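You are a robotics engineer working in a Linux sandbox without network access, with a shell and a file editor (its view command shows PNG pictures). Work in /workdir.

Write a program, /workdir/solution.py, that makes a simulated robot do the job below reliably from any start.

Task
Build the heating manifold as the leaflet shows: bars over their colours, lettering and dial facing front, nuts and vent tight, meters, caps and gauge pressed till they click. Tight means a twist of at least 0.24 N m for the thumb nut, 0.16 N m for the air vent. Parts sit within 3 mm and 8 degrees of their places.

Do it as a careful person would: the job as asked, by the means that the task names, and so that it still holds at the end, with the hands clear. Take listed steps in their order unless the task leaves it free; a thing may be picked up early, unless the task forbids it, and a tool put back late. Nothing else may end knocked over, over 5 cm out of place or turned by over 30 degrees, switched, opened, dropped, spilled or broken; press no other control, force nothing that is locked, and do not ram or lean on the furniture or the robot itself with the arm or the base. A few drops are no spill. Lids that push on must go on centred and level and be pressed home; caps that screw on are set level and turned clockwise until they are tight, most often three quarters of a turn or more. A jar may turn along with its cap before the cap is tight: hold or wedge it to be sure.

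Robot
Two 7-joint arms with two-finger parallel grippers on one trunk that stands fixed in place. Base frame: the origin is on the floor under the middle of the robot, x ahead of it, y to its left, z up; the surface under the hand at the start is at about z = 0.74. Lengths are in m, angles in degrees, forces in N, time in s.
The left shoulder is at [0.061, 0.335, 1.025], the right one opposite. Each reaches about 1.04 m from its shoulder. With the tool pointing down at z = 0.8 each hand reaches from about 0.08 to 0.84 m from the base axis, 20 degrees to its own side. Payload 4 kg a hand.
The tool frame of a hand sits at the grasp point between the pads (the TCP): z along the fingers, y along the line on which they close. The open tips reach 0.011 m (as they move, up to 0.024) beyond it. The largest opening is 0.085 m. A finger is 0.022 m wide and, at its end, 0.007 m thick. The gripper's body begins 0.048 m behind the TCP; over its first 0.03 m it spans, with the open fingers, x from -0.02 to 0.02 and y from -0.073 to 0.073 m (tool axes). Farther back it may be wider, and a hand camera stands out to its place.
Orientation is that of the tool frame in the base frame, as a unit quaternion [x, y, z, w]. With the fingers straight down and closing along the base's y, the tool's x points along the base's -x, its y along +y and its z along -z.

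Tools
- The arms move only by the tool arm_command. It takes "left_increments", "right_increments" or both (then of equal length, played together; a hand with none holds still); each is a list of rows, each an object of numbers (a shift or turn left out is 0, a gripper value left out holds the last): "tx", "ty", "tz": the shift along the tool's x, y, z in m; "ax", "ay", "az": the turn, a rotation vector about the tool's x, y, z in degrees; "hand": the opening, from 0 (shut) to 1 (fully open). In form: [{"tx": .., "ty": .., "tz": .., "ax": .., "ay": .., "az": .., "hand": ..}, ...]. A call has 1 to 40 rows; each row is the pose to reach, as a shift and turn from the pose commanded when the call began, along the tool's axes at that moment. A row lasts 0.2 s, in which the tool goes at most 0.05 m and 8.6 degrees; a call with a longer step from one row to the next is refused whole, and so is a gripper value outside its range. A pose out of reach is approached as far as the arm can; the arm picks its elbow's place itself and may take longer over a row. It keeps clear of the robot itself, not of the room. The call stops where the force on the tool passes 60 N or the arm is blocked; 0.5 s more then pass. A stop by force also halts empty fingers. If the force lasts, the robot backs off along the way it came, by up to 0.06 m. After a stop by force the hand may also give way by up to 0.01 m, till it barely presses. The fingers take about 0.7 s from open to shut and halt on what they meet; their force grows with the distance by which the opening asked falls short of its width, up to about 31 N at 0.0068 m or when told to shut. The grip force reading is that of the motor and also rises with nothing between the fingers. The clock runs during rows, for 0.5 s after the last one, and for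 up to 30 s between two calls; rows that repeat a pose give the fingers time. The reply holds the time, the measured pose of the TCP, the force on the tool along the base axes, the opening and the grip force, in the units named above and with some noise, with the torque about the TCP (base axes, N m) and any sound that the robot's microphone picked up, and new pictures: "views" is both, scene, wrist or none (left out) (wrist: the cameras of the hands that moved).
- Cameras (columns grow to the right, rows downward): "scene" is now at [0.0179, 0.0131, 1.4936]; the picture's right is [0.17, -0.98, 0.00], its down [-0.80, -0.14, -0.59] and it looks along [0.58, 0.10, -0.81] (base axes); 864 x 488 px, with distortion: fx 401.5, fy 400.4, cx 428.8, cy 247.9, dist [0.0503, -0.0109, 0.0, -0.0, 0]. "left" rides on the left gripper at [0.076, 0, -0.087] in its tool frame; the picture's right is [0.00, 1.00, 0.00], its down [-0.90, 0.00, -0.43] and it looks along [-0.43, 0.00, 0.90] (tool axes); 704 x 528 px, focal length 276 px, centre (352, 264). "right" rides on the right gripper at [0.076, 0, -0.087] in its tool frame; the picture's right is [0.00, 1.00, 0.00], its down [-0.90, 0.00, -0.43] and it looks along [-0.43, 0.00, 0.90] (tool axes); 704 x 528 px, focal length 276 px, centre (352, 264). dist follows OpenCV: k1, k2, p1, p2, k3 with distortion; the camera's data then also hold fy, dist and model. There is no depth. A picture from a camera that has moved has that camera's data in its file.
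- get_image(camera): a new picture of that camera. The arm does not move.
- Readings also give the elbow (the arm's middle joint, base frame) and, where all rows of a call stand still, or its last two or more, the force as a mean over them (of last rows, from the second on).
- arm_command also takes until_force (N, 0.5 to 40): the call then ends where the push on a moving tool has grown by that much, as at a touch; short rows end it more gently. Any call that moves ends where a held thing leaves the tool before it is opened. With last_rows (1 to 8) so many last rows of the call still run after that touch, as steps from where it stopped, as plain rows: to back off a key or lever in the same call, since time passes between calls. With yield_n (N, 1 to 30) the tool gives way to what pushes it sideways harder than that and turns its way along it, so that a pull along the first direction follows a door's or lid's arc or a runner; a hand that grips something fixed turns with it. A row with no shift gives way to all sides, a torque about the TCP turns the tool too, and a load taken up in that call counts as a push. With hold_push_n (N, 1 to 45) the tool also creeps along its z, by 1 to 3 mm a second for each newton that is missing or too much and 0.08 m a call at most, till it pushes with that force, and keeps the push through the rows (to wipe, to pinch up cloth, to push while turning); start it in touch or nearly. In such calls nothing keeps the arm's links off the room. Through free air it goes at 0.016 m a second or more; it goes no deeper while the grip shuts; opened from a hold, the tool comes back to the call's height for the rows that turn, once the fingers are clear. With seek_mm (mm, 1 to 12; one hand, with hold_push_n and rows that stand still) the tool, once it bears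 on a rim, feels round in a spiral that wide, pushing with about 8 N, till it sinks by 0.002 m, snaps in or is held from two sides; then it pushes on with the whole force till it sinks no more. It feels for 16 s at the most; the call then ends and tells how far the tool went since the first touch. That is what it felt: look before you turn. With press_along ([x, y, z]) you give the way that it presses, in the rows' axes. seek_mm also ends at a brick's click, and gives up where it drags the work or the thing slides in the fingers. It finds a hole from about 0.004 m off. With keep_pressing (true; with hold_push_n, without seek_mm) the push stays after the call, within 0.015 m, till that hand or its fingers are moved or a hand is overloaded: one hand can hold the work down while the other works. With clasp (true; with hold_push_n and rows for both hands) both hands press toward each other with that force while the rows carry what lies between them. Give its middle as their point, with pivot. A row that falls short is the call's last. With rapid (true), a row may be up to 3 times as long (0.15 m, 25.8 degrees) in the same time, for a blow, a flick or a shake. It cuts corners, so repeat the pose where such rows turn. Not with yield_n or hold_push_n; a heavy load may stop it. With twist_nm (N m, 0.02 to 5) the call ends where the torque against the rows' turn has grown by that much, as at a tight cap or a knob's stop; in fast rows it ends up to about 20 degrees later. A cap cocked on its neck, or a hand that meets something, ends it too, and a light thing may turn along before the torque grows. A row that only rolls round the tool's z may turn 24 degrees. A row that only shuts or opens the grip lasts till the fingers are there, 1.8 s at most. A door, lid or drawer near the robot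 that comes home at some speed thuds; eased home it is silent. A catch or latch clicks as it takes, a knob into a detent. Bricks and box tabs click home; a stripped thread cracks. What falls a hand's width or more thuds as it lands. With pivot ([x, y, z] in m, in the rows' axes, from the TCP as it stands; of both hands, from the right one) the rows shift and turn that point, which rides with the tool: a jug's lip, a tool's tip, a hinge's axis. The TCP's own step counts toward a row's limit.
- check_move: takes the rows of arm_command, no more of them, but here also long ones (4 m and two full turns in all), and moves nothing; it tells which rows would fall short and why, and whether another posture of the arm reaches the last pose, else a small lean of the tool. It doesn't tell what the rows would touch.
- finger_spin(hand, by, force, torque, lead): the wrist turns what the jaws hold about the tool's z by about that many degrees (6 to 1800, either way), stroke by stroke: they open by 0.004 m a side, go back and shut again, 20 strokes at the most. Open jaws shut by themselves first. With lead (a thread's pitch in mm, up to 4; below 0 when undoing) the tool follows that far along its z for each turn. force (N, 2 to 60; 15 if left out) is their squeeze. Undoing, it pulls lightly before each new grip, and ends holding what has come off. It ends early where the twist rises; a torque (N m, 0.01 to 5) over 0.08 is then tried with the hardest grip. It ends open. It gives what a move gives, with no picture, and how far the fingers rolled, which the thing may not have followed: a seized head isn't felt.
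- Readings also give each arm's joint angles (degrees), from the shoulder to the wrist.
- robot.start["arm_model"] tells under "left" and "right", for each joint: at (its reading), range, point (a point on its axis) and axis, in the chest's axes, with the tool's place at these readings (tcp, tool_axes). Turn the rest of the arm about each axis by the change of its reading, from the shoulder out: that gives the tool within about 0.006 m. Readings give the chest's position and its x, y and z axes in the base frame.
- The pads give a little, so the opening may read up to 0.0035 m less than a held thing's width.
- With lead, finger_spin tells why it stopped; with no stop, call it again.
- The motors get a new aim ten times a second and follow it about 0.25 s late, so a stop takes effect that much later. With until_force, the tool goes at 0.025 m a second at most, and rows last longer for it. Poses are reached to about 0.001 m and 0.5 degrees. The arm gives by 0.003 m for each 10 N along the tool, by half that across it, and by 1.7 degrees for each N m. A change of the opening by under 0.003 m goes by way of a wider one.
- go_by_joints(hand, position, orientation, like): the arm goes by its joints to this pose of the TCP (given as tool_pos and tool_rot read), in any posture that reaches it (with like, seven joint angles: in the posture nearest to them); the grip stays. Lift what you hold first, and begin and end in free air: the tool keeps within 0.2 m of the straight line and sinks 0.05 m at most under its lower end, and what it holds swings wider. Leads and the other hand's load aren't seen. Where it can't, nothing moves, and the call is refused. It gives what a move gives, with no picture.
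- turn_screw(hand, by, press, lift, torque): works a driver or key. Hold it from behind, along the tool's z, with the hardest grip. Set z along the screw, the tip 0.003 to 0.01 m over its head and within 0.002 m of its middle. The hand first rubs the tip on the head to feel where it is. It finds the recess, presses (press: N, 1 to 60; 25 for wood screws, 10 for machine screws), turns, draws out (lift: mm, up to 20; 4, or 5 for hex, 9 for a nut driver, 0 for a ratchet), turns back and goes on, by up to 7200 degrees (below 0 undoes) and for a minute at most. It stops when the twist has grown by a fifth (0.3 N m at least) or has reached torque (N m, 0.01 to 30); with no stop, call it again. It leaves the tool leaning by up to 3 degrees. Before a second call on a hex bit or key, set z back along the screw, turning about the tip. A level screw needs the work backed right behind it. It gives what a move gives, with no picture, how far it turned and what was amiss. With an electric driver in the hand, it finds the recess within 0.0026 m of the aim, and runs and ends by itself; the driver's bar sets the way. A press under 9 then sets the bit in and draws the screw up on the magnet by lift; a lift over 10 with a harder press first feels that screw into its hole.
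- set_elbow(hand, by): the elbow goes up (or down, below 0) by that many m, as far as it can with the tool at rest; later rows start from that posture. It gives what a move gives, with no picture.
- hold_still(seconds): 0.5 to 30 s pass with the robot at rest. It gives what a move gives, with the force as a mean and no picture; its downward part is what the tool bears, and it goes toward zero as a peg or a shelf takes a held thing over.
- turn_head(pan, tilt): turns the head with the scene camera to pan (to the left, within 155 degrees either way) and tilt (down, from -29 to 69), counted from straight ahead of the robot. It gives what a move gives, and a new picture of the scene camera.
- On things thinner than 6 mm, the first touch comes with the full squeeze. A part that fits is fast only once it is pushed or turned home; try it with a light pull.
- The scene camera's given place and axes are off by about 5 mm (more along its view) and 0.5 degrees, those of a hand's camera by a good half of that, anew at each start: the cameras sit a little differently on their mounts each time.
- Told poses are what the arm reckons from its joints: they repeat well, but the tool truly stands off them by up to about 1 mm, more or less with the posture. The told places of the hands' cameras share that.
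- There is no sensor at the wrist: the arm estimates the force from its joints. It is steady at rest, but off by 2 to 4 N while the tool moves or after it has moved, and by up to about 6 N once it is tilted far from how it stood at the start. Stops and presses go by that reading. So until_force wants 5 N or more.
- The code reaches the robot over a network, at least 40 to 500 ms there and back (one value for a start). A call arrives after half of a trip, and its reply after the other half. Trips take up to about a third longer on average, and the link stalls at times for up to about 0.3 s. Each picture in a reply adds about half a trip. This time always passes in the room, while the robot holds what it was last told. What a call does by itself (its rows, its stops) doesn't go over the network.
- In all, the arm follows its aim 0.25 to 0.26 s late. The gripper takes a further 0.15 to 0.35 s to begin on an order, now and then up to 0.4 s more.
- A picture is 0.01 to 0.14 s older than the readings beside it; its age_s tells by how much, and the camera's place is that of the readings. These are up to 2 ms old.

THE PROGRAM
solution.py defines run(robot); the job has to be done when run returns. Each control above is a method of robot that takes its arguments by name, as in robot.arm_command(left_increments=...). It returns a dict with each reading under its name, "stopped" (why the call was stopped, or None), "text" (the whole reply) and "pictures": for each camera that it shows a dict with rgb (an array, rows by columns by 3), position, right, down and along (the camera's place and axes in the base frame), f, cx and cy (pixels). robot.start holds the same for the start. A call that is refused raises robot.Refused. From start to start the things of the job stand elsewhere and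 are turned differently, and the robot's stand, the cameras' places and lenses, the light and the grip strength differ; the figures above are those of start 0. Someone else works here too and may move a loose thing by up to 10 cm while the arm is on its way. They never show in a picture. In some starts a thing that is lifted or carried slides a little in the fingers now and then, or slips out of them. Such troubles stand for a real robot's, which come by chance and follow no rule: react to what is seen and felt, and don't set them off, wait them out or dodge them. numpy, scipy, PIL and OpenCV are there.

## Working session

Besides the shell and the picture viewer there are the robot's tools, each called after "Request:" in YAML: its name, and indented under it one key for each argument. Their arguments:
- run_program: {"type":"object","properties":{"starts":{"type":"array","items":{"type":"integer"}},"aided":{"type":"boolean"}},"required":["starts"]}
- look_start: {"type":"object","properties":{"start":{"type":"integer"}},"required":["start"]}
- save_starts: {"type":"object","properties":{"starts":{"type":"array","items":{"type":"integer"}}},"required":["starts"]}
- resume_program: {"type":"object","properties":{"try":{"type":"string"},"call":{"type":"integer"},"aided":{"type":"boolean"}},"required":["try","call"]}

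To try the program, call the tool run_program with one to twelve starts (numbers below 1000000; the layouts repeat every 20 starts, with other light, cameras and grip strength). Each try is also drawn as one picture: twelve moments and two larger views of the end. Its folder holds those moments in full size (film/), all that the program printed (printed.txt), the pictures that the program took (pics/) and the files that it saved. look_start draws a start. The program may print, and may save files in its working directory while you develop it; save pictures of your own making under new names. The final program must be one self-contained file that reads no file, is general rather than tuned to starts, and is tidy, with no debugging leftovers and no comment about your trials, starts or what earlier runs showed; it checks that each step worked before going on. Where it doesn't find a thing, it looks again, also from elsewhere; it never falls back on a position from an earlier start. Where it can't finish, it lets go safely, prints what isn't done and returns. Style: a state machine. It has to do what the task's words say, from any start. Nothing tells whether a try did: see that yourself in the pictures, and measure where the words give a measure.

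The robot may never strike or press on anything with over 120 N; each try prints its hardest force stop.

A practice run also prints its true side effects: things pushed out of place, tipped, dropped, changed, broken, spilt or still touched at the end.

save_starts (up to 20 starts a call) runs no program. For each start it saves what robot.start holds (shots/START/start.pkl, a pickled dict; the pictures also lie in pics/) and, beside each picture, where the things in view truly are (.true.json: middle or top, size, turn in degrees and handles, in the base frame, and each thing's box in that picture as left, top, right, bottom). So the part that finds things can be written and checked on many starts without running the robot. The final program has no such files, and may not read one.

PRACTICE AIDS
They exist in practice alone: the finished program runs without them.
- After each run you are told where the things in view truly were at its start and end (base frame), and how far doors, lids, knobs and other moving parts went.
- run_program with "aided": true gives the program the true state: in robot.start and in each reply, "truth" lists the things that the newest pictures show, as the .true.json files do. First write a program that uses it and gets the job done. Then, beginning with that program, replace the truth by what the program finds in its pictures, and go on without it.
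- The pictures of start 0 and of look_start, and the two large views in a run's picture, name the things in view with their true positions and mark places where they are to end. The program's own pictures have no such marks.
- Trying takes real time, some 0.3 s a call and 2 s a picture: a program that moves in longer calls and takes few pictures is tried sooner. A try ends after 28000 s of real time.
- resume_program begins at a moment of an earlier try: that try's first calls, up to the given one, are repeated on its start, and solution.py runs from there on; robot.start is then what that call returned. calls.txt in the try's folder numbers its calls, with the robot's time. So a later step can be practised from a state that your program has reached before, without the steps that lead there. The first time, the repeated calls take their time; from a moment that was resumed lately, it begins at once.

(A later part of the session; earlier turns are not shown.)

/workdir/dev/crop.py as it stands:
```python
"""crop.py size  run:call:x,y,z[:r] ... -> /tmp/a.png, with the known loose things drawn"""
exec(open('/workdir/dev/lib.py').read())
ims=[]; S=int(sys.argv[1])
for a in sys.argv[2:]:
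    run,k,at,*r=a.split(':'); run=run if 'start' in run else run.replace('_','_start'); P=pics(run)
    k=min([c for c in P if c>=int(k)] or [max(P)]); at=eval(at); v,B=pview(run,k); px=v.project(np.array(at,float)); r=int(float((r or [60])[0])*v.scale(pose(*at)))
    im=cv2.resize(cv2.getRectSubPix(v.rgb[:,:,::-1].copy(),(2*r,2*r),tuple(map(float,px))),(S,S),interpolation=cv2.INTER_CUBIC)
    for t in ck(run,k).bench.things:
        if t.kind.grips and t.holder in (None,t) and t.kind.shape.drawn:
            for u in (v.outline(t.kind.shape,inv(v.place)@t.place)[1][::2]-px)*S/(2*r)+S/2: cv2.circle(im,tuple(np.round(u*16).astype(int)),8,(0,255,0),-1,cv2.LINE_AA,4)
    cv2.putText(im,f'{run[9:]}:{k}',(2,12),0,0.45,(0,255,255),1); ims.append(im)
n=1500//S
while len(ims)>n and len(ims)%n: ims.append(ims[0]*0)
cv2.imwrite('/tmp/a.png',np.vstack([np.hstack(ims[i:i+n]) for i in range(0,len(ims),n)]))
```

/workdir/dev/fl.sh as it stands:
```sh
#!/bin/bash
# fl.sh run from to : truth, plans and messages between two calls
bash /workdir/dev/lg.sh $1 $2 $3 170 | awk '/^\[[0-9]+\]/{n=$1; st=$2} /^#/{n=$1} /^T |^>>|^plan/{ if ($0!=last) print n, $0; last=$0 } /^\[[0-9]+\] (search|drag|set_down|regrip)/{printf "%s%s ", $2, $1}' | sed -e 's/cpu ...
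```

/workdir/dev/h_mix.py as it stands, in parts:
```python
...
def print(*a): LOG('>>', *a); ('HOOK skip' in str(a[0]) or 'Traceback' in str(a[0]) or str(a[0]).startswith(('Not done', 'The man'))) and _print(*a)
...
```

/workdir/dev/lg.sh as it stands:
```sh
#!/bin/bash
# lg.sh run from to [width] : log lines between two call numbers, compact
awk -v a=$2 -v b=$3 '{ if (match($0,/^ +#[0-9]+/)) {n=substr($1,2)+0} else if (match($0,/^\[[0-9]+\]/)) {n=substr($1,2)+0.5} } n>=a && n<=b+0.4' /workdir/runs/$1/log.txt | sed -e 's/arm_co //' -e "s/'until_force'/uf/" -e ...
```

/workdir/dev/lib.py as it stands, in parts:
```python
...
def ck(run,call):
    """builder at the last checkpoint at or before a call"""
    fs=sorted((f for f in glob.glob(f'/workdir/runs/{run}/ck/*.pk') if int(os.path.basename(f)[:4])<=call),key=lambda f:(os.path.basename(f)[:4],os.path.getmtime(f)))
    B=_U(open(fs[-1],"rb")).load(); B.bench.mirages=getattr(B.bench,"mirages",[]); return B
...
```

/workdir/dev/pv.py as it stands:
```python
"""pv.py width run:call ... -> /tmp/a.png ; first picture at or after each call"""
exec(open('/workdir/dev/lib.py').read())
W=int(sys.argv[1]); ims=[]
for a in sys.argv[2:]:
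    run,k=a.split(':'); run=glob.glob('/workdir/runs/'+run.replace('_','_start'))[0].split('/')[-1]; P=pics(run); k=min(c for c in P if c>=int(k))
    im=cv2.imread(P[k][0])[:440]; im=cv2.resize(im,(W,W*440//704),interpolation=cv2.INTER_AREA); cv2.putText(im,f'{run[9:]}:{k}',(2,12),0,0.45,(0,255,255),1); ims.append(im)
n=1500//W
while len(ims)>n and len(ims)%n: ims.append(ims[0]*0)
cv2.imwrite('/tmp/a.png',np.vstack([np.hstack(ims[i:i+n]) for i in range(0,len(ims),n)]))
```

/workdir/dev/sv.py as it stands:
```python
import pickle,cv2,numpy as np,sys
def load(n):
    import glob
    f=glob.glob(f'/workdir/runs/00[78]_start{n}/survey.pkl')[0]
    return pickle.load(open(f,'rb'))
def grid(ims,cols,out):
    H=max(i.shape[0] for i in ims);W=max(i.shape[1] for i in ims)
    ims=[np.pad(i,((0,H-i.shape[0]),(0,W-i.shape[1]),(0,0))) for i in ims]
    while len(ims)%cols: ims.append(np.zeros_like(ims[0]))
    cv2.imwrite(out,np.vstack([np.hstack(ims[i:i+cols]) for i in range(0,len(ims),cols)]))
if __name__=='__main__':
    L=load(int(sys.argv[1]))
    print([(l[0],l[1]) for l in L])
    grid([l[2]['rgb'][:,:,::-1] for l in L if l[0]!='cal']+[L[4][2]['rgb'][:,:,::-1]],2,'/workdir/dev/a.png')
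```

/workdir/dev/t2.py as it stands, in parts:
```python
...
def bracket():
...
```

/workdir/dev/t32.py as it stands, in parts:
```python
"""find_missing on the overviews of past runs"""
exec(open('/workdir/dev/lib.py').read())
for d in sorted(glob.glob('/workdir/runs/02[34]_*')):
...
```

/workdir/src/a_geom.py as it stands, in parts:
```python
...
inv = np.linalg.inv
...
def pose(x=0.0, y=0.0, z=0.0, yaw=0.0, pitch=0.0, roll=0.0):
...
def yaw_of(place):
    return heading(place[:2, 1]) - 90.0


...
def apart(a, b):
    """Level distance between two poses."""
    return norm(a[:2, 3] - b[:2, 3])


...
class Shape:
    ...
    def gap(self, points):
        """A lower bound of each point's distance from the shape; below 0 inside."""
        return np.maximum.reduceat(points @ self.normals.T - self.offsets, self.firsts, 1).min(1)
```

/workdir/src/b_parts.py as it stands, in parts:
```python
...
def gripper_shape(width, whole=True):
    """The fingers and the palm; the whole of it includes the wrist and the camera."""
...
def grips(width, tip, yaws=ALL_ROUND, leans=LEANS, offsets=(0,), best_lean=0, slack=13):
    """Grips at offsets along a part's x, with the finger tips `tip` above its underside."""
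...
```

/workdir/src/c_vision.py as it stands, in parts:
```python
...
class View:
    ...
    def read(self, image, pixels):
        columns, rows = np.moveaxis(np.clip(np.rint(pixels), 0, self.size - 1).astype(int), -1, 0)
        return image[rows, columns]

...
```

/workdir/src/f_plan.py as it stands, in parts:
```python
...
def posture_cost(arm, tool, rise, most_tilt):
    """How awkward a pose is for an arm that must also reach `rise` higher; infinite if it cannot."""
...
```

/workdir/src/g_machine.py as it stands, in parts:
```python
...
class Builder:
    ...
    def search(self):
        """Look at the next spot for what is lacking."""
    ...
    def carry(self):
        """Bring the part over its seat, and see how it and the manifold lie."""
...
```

```bash
cd /workdir && f() { bash dev/fl.sh 026_start$1 $2 $3 135 | grep -v "$4" | sed -e 's/clamp //' -e 's/>> //' | head -${5:-40}; echo; }; f 114 78 116 "T thumb\|T valve\|T red\|T flow\|T blue"; f 114 494 536 "T thumb\|T valve\|T red\|T flow\|T blue\|T strap"; f 116 70 150 "T thumb\|T valve\|T red\|T flow\|T blue"; f 116 774 830 "T thumb\|T valve\|T flow\|T blue"
```

```text
#81 T strap [351,-90,770,-150,0]
[82] T strap [522,-49,748,87,180]
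#84 HOOK drop strap 1 [583,-36,866]
#84 strap 1: slip
search[87] [88] plan right strap upside down [592,-53,740,176,0] 236 lean -15 RELAY strap upside down[592,-53,740,176,0] 
#90 strap 1: the strap upside down is not where it was
#90 plan right strap upside down [592,-53,740,176,0] 236 lean -15 RELAY strap upside down[592,-53,740,176,0] 
search[90] [91] plan left strap upside down [522,-49,740,-2,0] 177 lean -10 RELAY strap upside down[350,-90,740,-60,0] 
#94 strap 1: the strap upside down is not where it was
#94 plan left strap upside down [522,-49,740,-2,0] 177 lean -10 RELAY strap upside down[350,-90,740,-60,0] 
[94] plan right strap [521,-48,740,177,0] 177 lean -20  
#97 plan right strap [522,-48,740,-3,0] 177 lean -20  
#101 T strap [522,-48,771,87,180]
[102] T strap [709,-3,862,158,180]
[103] T strap [711,-3,847,158,179]
#104 T strap [711,-3,820,158,180]
[110] plan left strap [324,406,740,92,0] 273 lean 20  
#112 plan left strap [323,407,740,92,0] 273 lean 20  
#116 T strap [324,408,770,-177,0]

#498 HOOK drop gauge [693,-280,833]
#498 gauge: slip
search[501] #503 hunt 130 gauge s0.75  on its back [675,-307,768] 4
#507 hunt 30 gauge s0.00
search[507] #510 hunt 130 gauge s0.00
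search[510] #513 hunt 130 gauge s0.35  on its other rim [680,-312,782] 35
search[513] #515 hunt 130 gauge s0.47  on its back [673,-306,780] 39
#519 hunt 30 gauge s0.00
search[519] #522 hunt 130 gauge s0.00
search[522] #525 hunt 130 gauge s0.40  [677,-328,791] 14
search[525] #528 hunt 130 gauge s0.12  on its other rim [561,69,772] 41
search[528] #531 hunt 130 gauge s0.06  on its rim [715,-23,837] 41
search[531] #534 hunt 130 gauge s0.18  on its other rim [496,-564,773] 25
[534] HOOK skip gauge not found
#536 The is built.

#70 T strap [447,148,770,97,0]
[71] T strap [607,110,814,132,0]
#73 HOOK drop strap 1 [645,118,882]
#73 strap 1: slip
search[76] #78 hunt 130 strap s0.38  on its side [627,-6,765] 17
search[78] #81 hunt 130 strap s0.88  [608,109,814] 7
#84 hunt 30 strap s0.87  [607,110,814] 1
[84] plan left strap [607,110,806,42,0] 177 lean 1 RELAY strap[607,110,806,42,0] 
#86 plan left strap [607,109,806,42,0] 177 lean 1 RELAY strap[607,109,806,42,0] 
drag[86] [95] plan left strap [607,109,806,42,0] 177 lean 1 RELAY strap[607,109,806,42,0] 
#96 plan left strap [608,109,806,41,0] 177 lean 1 RELAY strap[608,109,806,41,0] 
drag[96] [105] plan left strap [608,109,806,41,0] 177 lean 1 RELAY strap[608,109,806,41,0] 
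#106 plan left strap [607,109,806,41,0] 176 lean 1 RELAY strap[607,109,806,41,0] 
drag[106] #116 plan left strap [607,109,806,41,0] 176 lean 1 RELAY strap[607,109,806,41,0] 
drag[116] [125] plan left strap [607,109,806,41,0] 176 lean 1 RELAY strap[607,109,806,41,0] 
#126 plan left strap [607,108,806,41,0] 177 lean 1 RELAY strap[607,108,806,41,0] 
drag[126] [135] plan left strap [607,108,806,41,0] 177 lean 1 RELAY strap[607,108,806,41,0] 
#136 plan left strap [608,108,806,41,0] 177 lean 1 RELAY strap[608,108,806,41,0] 
drag[136] #139 T strap [609,109,814,131,0]
[145] plan left strap [608,108,806,41,0] 177 lean 1 RELAY strap[608,108,806,41,0] 
#146 plan left strap [609,108,806,41,0] 162 lean 1 RELAY strap[609,108,806,41,0] 
drag[146] 

#775 T red lock collar [400,-237,774,-13,0]
[776] T red lock collar [545,-42,752,21,0]
#778 HOOK drop collar 2 [570,-21,917]
#778 collar 2: slip
search[781] [784] plan left collar [546,-42,740,-0,0] -0 lean 0  
#785 plan left collar [546,-42,740,-0,0] -0 lean 0  
#788 collar 2: the fingers met something
[793] plan right collar [546,-42,740,-0,0] 360 lean 20  
#798 plan right collar [544,-41,740,-0,0] 345 lean 0  
#803 T red lock collar [546,-42,774,21,0]
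[804] T red lock collar [599,19,907,-83,0]
[805] T red lock collar [602,19,888,-83,0]
#806 T red lock collar [602,21,824,-83,0]
[811] plan right collar [460,-313,740,-0,0] 180 lean 0  
#812 plan right collar [460,-314,740,-0,0] 180 lean 0  
#816 T red lock collar [459,-314,774,-41,0]
[817] T red lock collar [604,-30,905,20,0]
[818] T red lock collar [603,-29,889,20,0]
#819 T red lock collar [603,-29,824,20,0]
[824] plan right gauge [781,-373,745,-96,0] 264 lean 0  
#825 plan right gauge [780,-368,745,-97,0] 262 lean 0  
```

```bash
cd /workdir && python3 dev/crop.py 370 026_114:92:522,-49,748:80 026_114:95:522,-49,748:80 026_114:503:675,-307,768:70 026_114:504:675,-307,768:70 026_114:506:675,-307,768:70 026_116:84:607,110,814:90 026_116:775:601,70,831:50 026_215:40:751,444,785:110; grep -n "collar 1" -A14 runs/026_start116/log.txt | grep -A22 "seat collar 1" | cut -c1-190 | head -40
```

```text
1651:[756] seat collar 1
1652-        T red lock collar [601, 69, 888, 56, 0]
1653-   #757 t1681 arm_co l n3 {} -> [602.2, 66.1, 909.9] w34.5 F[0.1, 0.8, -0.5] g23 T-0.13 j3,7 2,31 ey170  {'hardest press of base, trunk or arm so far': '98 N', 'stops so far': 1} 
1654-        T red lock collar [601, 68, 833, 55, 6]
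1655-   #758 t1687 arm_co l n28 {'until_force': 8} -> [602.9, 64.8, 854.1] w33.9 F[0.2, 0.5, -1.3] g24 T-0.15 j3,7 2,30 ey164 @ 27 (left hand): TOUCH {'hardest press of base, trunk or arm so
1656-        T red manifold bar [602, -6, 794, -89, 0]
1657-        T clamp strap [610, 112, 814, 130, 0]
1658-        T red lock collar [601, 71, 831, 59, 10]
1659-        T flow meter [600, 72, 844, 31, 0]
1660-        T flow meter [601, 22, 844, -31, 0]
1661-   #759 t1704 arm_co l n5 {'hold_push_n': 12, 'seek_mm': 4, 'press_along': [0.17, 0.0, 0.99], 'views': 'wrist'} -> [602.9, 67.8, 852.4] w33.9 F[3.2, 1.2, 5.7] g24 T-0.08 j3,7 2,27 ey166
1662-     fit follow_slide d [-1.0, 0.1, 0.1, 0.0, 1.8] at [600.6, 71.2, 832.4] q0.60
1663-     fit follow_slide d [-1.1, 0.0, -1.0, 0.0, 3.8] at [600.7, 71.2, 828.5] q0.30
1664-     fit follow_slide d [-1.0, -0.0, -0.2, 0.0, 0.1] at [600.7, 71.2, 822.7] q0.27
1665-     fit follow_slide d [1.1, -0.0, 0.8, 0.0, 0.5] at [601.8, 69.7, 816.4] q0.23
--
1670:[760] carry collar 1
1671-        T red lock collar [601, 69, 908, 54, 10]
1672-   #761 t1708 arm_co l n4 {'views': 'wrist'} -> [602.2, 65.8, 928.9] w33.9 F[-0.6, 1.2, -1.5] g24 T-0.24 j3,7 2,31 ey172  {'hardest press of base, trunk or arm so far': '98 N', 'stops s
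1673-     fit follow_slide d [-1.2, 0.2, 0.1, 0.0, 3.1] at [599.9, 69.5, 908.9] q0.60
1674-     fit follow_slide d [-3.0, 0.2, -2.8, 0.0, 2.4] at [599.2, 70.6, 907.1] q0.61
1675-     fit follow_slide d [-2.5, 0.1, -2.0, 0.0, 1.6] at [599.4, 70.3, 901.3] q0.37
1676-     fit follow_slide d [2.5, 0.1, 0.7, -0.0, 1.0] at [601.8, 66.5, 892.7] q0.26
--
1680:[761] seat collar 1
1681-        T red lock collar [599, 69, 889, 54, 10]
1682-   #762 t1709 arm_co l n3 {} -> [601.1, 65.5, 910.2] w33.9 F[-0.1, 0.6, -0.5] g24 T-0.1 j3,7 1,30 ey171  {'hardest press of base, trunk or arm so far': '98 N', 'stops so far': 1} 
1683-   #763 t1716 arm_co l n28 {'until_force': 8} -> [601.7, 67.9, 853.1] w33.9 F[-0.4, 3.2, 0.6] g24 T-0.1 j3,7 1,30 ey167 @ 27 (left hand): TOUCH {'hardest press of base, trunk or arm so 
1684-   #764 t1723 arm_co l n5 {'hold_push_n': 12, 'seek_mm': 4, 'press_along': [0.17, 0.01, 0.99], 'views': 'wrist'} -> [603.3, 66.8, 852.3] w33.9 F[-1.2, 3.2, 0.1] g24 T-0.11 j3,7 1,29 ey1
1685-     fit follow_slide d [-1.0, 0.1, -0.2, 0.0, 0.4] at [600.8, 70.4, 832.7] q0.56
1686-     fit follow_slide d [-0.8, 0.1, 0.1, -0.0, 1.4] at [600.8, 70.2, 827.3] q0.46
1687-     fit follow_slide d [0.8, 0.0, 0.8, 0.0, 0.0] at [601.7, 69.0, 821.4] q0.25
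1688-     fit follow_slide d [1.4, 0.1, 1.1, -0.0, 0.2] at [601.9, 68.6, 815.9] q0.21
1689-     fit follow_slide d [3.5, -0.1, 1.1, 0.0, 0.4] at [600.0, 71.8, 831.7] q0.48
1690-     fit follow_slide d [-2.1, -0.1, -0.2, 0.0, 2.7] at [603.4, 66.3, 831.8] q0.33
1691:[764] release collar 1
1692-   #765 t1724 arm_co l n1 {} -> [604.2, 66.8, 852.5] w47.1 F[0.1, 1.2, -0.5] g0 T-0.14 j3,7 1,29 ey167  {'hardest press of base, trunk or arm so far': '98 N', 'stops so far': 1} 
1693-   #766 t1726 arm_co l n4 {} -> [606.6, 63.9, 873.8] w47.1 F[0.3, 1.0, -1.3] g0 T-0.1 j3,7 1,30 ey167  {'hardest press of base, trunk or arm so far': '98 N', 'stops so far': 1} 
1694-   #767 t1727 arm_co l n4 {} -> [606.4, 63.3, 908.7] w47.1 F[1.7, 0.2, -1.9] g0 T-0.19 j3,7 1,30 ey170  {'hardest press of base, trunk or arm so far': '98 N', 'stops so far': 1} 
1695-   #768 t1729 arm_co l n1 {'views': 'wrist'} -> [606.4, 63.3, 908.5] w85.2 F[1.7, 0.0, -1.9] g0 T-0.18 j3,7 1,30 ey170  {'hardest press of base, trunk or arm so far': '98 N', 'stops so 
```

View /tmp/a.png

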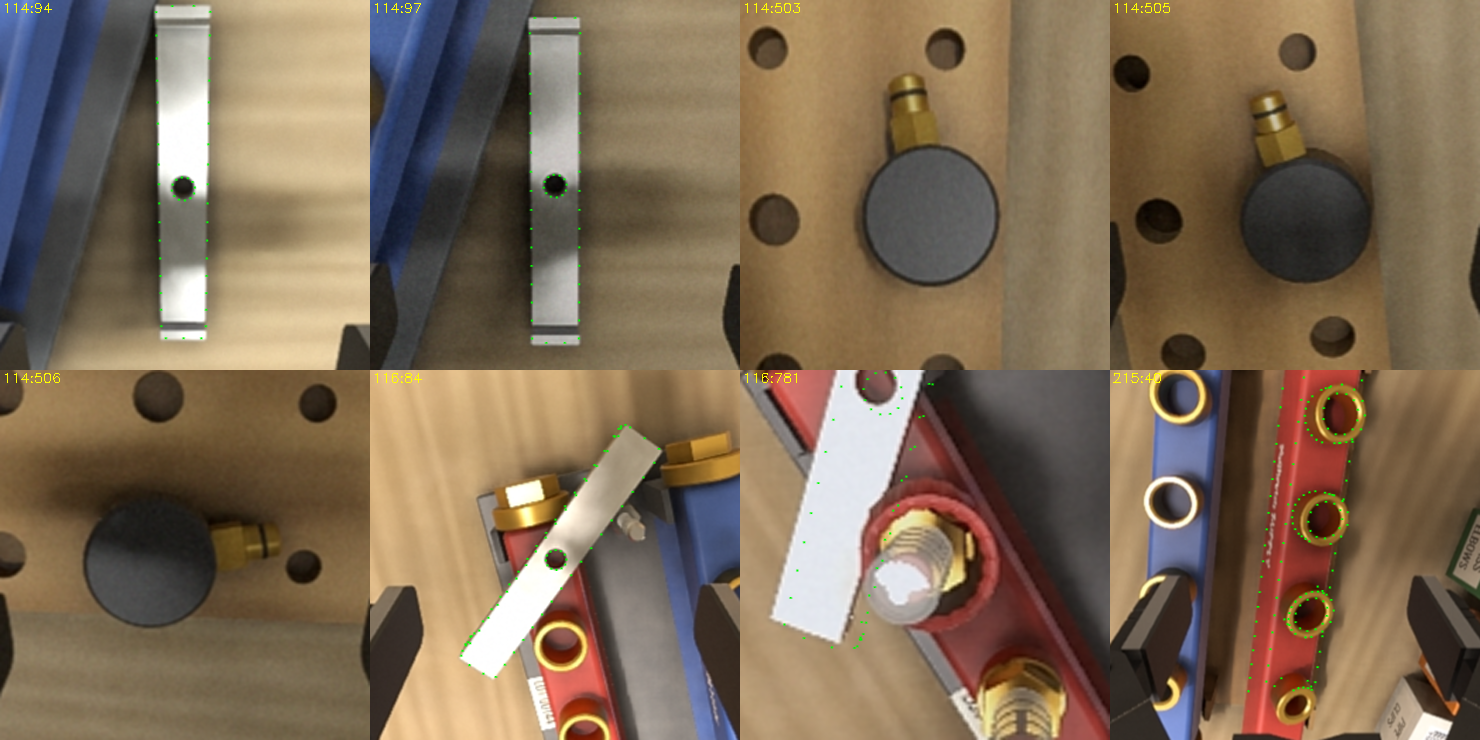

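```bash
cd /workdir && for f in runs/02[346]_*/log.txt; do grep -m1 -B3 "hardest press" $f | cut -c1-260 | sed "s|^|${f:5:12} |"; done | grep -v " T \|fit \|plan " | head -30; f() { bash dev/fl.sh 026_start$1 $2 $3 135 | grep -v "$4" | sed -e 's/clamp //' -e 's/>> //' | head -${5:-40}; echo; }; f 118 55 130 "T thumb\|T valve\|T red\|T flow\|T blue" 34; f 118 292 330 "T valve\|T red\|T flow\|T blue" 16;  f 119 393 410 "T valve\|T red\|T thumb\|T blue" 10; f 303 374 450 "T valve\|T thumb\|T blue\|T flow" 16
```

```text
024_start306 [27] choose red bar
024_start306 [27] survey red bar
024_start306    #28 t66 set_el l n0 {'by': 0.3} -> [552.3, 46.7, 933.0] w85.3 F[0.8, -0.7, -0.7] g0 T-0.22 j3,7 94,-10 ey347   
024_start306    #29 t71 arm_co l n14 {} -> [355.6, 452.8, 1069.3] w85.3 F[1.7, -1.0, -1.0] g0 T-0.19 j3,7 64,-31 ey624 @ 14 (left hand): the arm was blocked {'the left upper arm leant on something, up to 42 N': '', 'hardest press of base, trunk or arm so far': '42 N', 'sto
026_start116 [321] approach thumb nut 2
026_start116    #322 t610 set_el l n0 {'by': 0.3} -> [643.2, 231.5, 804.7] w85.2 F[0.3, 0.4, -0.8] g0 T-0.08 j3,7 34,-114 ey116   
026_start116    #323 t617 arm_co l n29 {} -> [629.3, 299.1, 881.7] w85.2 F[1.6, -1.0, -1.4] g0 T-0.25 j3,7 -30,51 ey438   
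026_start116    #324 t620 arm_co l n12 {'views': 'wrist'} -> [629.7, 291.7, 886.8] w85.2 F[3.8, -1.6, -0.7] g0 T-0.4 j3,7 -48,93 ey572 @ 11 (left hand): the arm was blocked {'the left upper arm leant on something, up to 99 N': '', 'hardest press of base, trunk or arm so fa
#56 T strap [590,277,770,-3,0]
#58 T strap [584,192,748,104,180]
#60 HOOK drop strap 1 [635,120,874]
#60 strap 1: slip
search[63] [64] plan left strap upside down [585,192,740,13,0] 104 lean 0 RELAY strap upside down[585,192,740,13,0] 
#65 strap 1: the strap upside down is not where it was
#65 plan left strap upside down [585,192,740,13,0] 104 lean 0 RELAY strap upside down[585,192,740,13,0] 
[65] plan left strap [585,189,740,14,0] 119 lean 0 RELAY strap[585,189,740,14,0] 
#66 strap 1: the strap is not where it was
#66 plan left strap [585,189,740,14,0] 119 lean 0 RELAY strap[585,189,740,14,0] 
[66] plan left strap upside down [584,192,740,14,0] 104 lean 0 RELAY strap upside down[584,192,740,14,0] 
#67 strap 1: the strap upside down is not where it was
#67 plan left strap upside down [584,192,740,14,0] 104 lean 0 RELAY strap upside down[584,192,740,14,0] 
[67] plan left strap [585,189,740,13,0] 119 lean 0 RELAY strap[585,189,740,13,0] 
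#68 strap 1: the strap is not where it was
#68 plan left strap [585,189,740,13,0] 119 lean 0 RELAY strap[585,189,740,13,0] 
[68] plan left strap upside down [585,192,740,14,0] 104 lean 0 RELAY strap upside down[585,192,740,14,0] 
drag[69] #73 T strap [604,224,748,105,180]
[78] plan left strap upside down [605,227,740,14,0] 194 lean 10 RELAY strap upside down[350,230,740,-30,0] 
#79 plan left strap upside down [603,225,740,14,0] 195 lean 10 RELAY strap upside down[350,230,740,-30,0] 
#83 T strap [603,226,770,105,180]
set_down[84] [84] T strap [349,229,774,60,180]
#85 T strap [349,230,756,60,180]
#86 T strap [350,230,748,60,180]
[91] plan right strap upside down [350,230,740,-30,0] 150 lean 10 RELAY strap upside down[350,-270,740,0,0] 
#93 plan right strap upside down [350,230,740,-29,0] 150 lean 10 RELAY strap upside down[350,-270,740,0,0] 
#97 T strap [350,230,770,60,180]
set_down[98] [98] T strap [348,-271,772,90,180]
#99 T strap [350,-269,757,90,179]
#100 T strap [349,-270,748,90,180]
[105] plan right strap upside down [350,-270,740,0,0] 180 lean 10 RELAY strap upside down[350,230,740,0,0] 
#106 plan right strap upside down [350,-270,740,-0,0] 180 lean 10 RELAY strap upside down[350,230,740,0,0] 
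#110 T strap [349,-270,770,90,180]
set_down[111] [111] T strap [348,230,770,90,180]

#296 HOOK drop thumb nut 1 [643,102,897]
#296 thumb nut 1: slip
search[299] #301 hunt 130 thumb nut s0.57  on its side [579,14,776] 10
#304 hunt 30 thumb nut s0.44  on its side [578,20,750] 14
search[304] #307 hunt 130 thumb nut s0.59  on its side [505,152,770] 7
#311 hunt 30 thumb nut s0.00
search[311] #314 hunt 130 thumb nut s0.33  on its side [524,332,761] 33
search[314] #317 hunt 130 thumb nut s0.68  on its side [594,18,809] 5
#320 hunt 30 thumb nut s0.38  on its side [571,17,759] 12
search[320] #323 hunt 130 thumb nut s0.54  on its side [558,8,768] 12
#327 hunt 30 thumb nut s0.37  on its side [530,9,753] 13
search[327] #330 hunt 130 thumb nut s0.72  on its side [503,5,803] 2

#394 T flow meter [731,-339,799,-93,0]
[395] T flow meter [243,-291,757,153,90]
#396 T flow meter [443,0,29,123,87]
#397 HOOK drop meter 1 [479,-179,884]
#397 meter 1: slip
[397] T flow meter [513,62,10,-114,95]
search[400] #402 hunt 130 meter s0.31  on its side [406,-114,826] 10
search[402] #405 hunt 130 meter s0.37  on its side [618,-198,818] 12
search[405] #407 hunt 130 meter s0.00
search[407] #409 hunt 130 meter s0.25  on its side [553,-173,832] 33

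#375 T red lock collar [421,-118,774,107,0]
[376] T red lock collar [465,146,764,132,0]
#378 HOOK drop collar 1 [474,196,927]
#378 collar 1: slip
search[381] #383 hunt 130 collar s0.81  [465,145,763] 2
#387 hunt 30 collar s0.81  [465,145,763] 1
[387] plan left collar [464,145,750,-143,1] 112 lean -0 RELAY collar[464,145,750,-143,1] 
drag[390] [399] plan left collar [464,145,750,-143,1] 112 lean -0 RELAY collar[464,145,750,-143,1] 
#400 plan left collar [464,145,750,-143,1] 112 lean -0 RELAY collar[464,145,750,-143,1] 
drag[400] [409] plan left collar [464,145,750,-143,1] 112 lean -0 RELAY collar[464,145,750,-143,1] 
#410 plan left collar [464,145,750,-143,1] 112 lean -0 RELAY collar[464,145,750,-143,1] 
drag[410] [419] plan left collar [464,145,750,-143,1] 112 lean -0 RELAY collar[464,145,750,-143,1] 
#420 plan left collar [464,145,750,-143,1] 112 lean -0 RELAY collar[464,145,750,-143,1] 
drag[420] [429] plan left collar [464,145,750,-143,1] 112 lean -0 RELAY collar[464,145,750,-143,1] 
#430 plan left collar [464,145,750,-143,1] 112 lean -0 RELAY collar[464,145,750,-143,1] 
drag[430] [439] plan left collar [464,145,750,-143,1] 112 lean -0 RELAY collar[464,145,750,-143,1] 
```

```bash
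cd /workdir && cat > /tmp/t33.py <<'EOF'
exec(open('/workdir/dev/lib.py').read())
import collections
# elbow statistics
for d in sorted(glob.glob('/workdir/runs/02[36]_*')):
    L=open(d+'/log.txt').read(); ly=eval(re.search(r'leaflet (\[.*?\])',L)[1])[1]
    E=[(int(m[4]),int(m[3]),int(m[1])) for m in re.finditer(r'#(\d+) t\d+ \w+ (l) .*j3,7 (-?\d+),-?\d+ ey(-?\d+)',L)]
    J=[abs(int(m[1])) for m in re.finditer(r'j3,7 (-?\d+)',L)]
    print(d[14:].replace('_start','_'),'%.0f'%(ly+625),[(round(ly+625-e),j,n) for e,j,n in sorted(E)[::-1][:2]],max(J[12:]),end=' | ')
print()
B=ck('026_start303',387); b=B.bench; t=[t for t in b.things if t.holder is t][0] if any(t.holder is t for t in b.things) else None
print((inv(b.bracket.place)@t.place)[:3,3])
for yaw in (90,270):
  for tip in (8,14):
    for g in grips(33.6,tip,[yaw],[0]):
        tool=pose(*t.place[:3,3],yaw_of(b.bracket.place)-90)@g.place
        hand=gripper_shape(g.opening); out=[]
        for o in b.things:
            if o is not t and apart(o.place,tool)<200:
                rel=inv(o.place)@tool; gg=min(o.kind.shape.gap(carry(rel,hand.skin)).min(),hand.gap(carry(inv(rel),o.kind.shape.skin)).min())
                if gg<4: out.append((o.kind.name,round(gg,1)))
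        print(yaw,tip,[round(posture_cost(a,tool,15,8),1) for a in B.arms],out)
EOF
python3 /tmp/t33.py | sed 's/np.float64//g'
```

```text
023_200 665 [(254, -4, 39), (255, -4, 37)] 60 | 023_202 531 [(165, -35, 171), (174, 0, 149)] 40 | 023_203 639 [(275, -14, 19), (284, 7, 73)] 44 | 023_206 683 [(276, -2, 28), (277, -2, 30)] 38 | 023_207 689 [(281, 8, 89), (284, 8, 88)] 57 | 023_208 621 [(214, -6, 89), (214, -6, 88)] 47 | 023_209 662 [(206, 3, 83), (268, 8, 160)] 47 | 023_211 672 [(268, -2, 45), (268, -2, 44)] 41 | 023_212 591 [(253, 9, 161), (254, 11, 109)] 37 | 023_214 666 [(186, 9, 79), (186, 9, 78)] 38 | 023_215 664 [(170, -15, 113), (224, -14, 124)] 37 | 023_219 533 [(177, 36, 334), (178, 36, 355)] 47 | 026_114 666 [(221, 13, 116), (221, 13, 115)] 95 | 026_116 633 [(61, -48, 324), (140, -66, 346)] 73 | 026_118 682 [(233, -47, 307), (263, -27, 348)] 61 | 026_119 532 [(181, 36, 301), (181, 35, 302)] 59 | 026_12 582 [(112, -20, 92), (137, -53, 74)] 56 | 026_215 665 [(197, -2, 46), (197, -2, 45)] 49 | 026_217 682 [(162, -47, 74), (190, -8, 87)] 54 | 026_301 683 [(247, -31, 50), (257, -23, 51)] 57 | 026_303 638 [(243, -34, 383), (269, 105, 1)] 61 | 026_305 683 [(274, 7, 119), (274, 7, 118)] 53 | 026_306 684 [(184, -17, 306), (188, -18, 304)] 50 | 026_309 665 [(152, -49, 62), (159, -44, 69)] 57 | 
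[-56.81   2.15  11.37]
90 8 [(0.4), (2.4)] [('red bar', (-10.6)), ('blue bar', (-11.9)), ('insert', (-4.7)), ('insert', (-1.2)), ('cap', (-13.6)), ('cap', (-7.4)), ('meter', (-3.8)), ('meter', (-0.4))]
90 14 [(0.4), (2.4)] [('red bar', (-8.0)), ('blue bar', (-9.2)), ('insert', (-2.8)), ('insert', (-1.2)), ('cap', (-13.0)), ('cap', (-7.4)), ('meter', (-3.8)), ('meter', (-0.4))]
270 8 [(5.5), (7.9)] [('red bar', (-10.6)), ('blue bar', (-11.9)), ('insert', (-4.7)), ('insert', (-1.2)), ('cap', (-13.6)), ('cap', (-7.4)), ('meter', (-3.8)), ('meter', (-0.4))]
270 14 [(5.5), (7.9)] [('red bar', (-8.0)), ('blue bar', (-9.2)), ('insert', (-2.8)), ('insert', (-1.2)), ('cap', (-13.0)), ('cap', (-7.4)), ('meter', (-3.8)), ('meter', (-0.4))]
```

```bash
cd /workdir && python3 dev/pv.py 500 026_118:300 026_118:301 026_118:303 026_118:304 026_118:317 026_303:385
```

```text
(no output)
```

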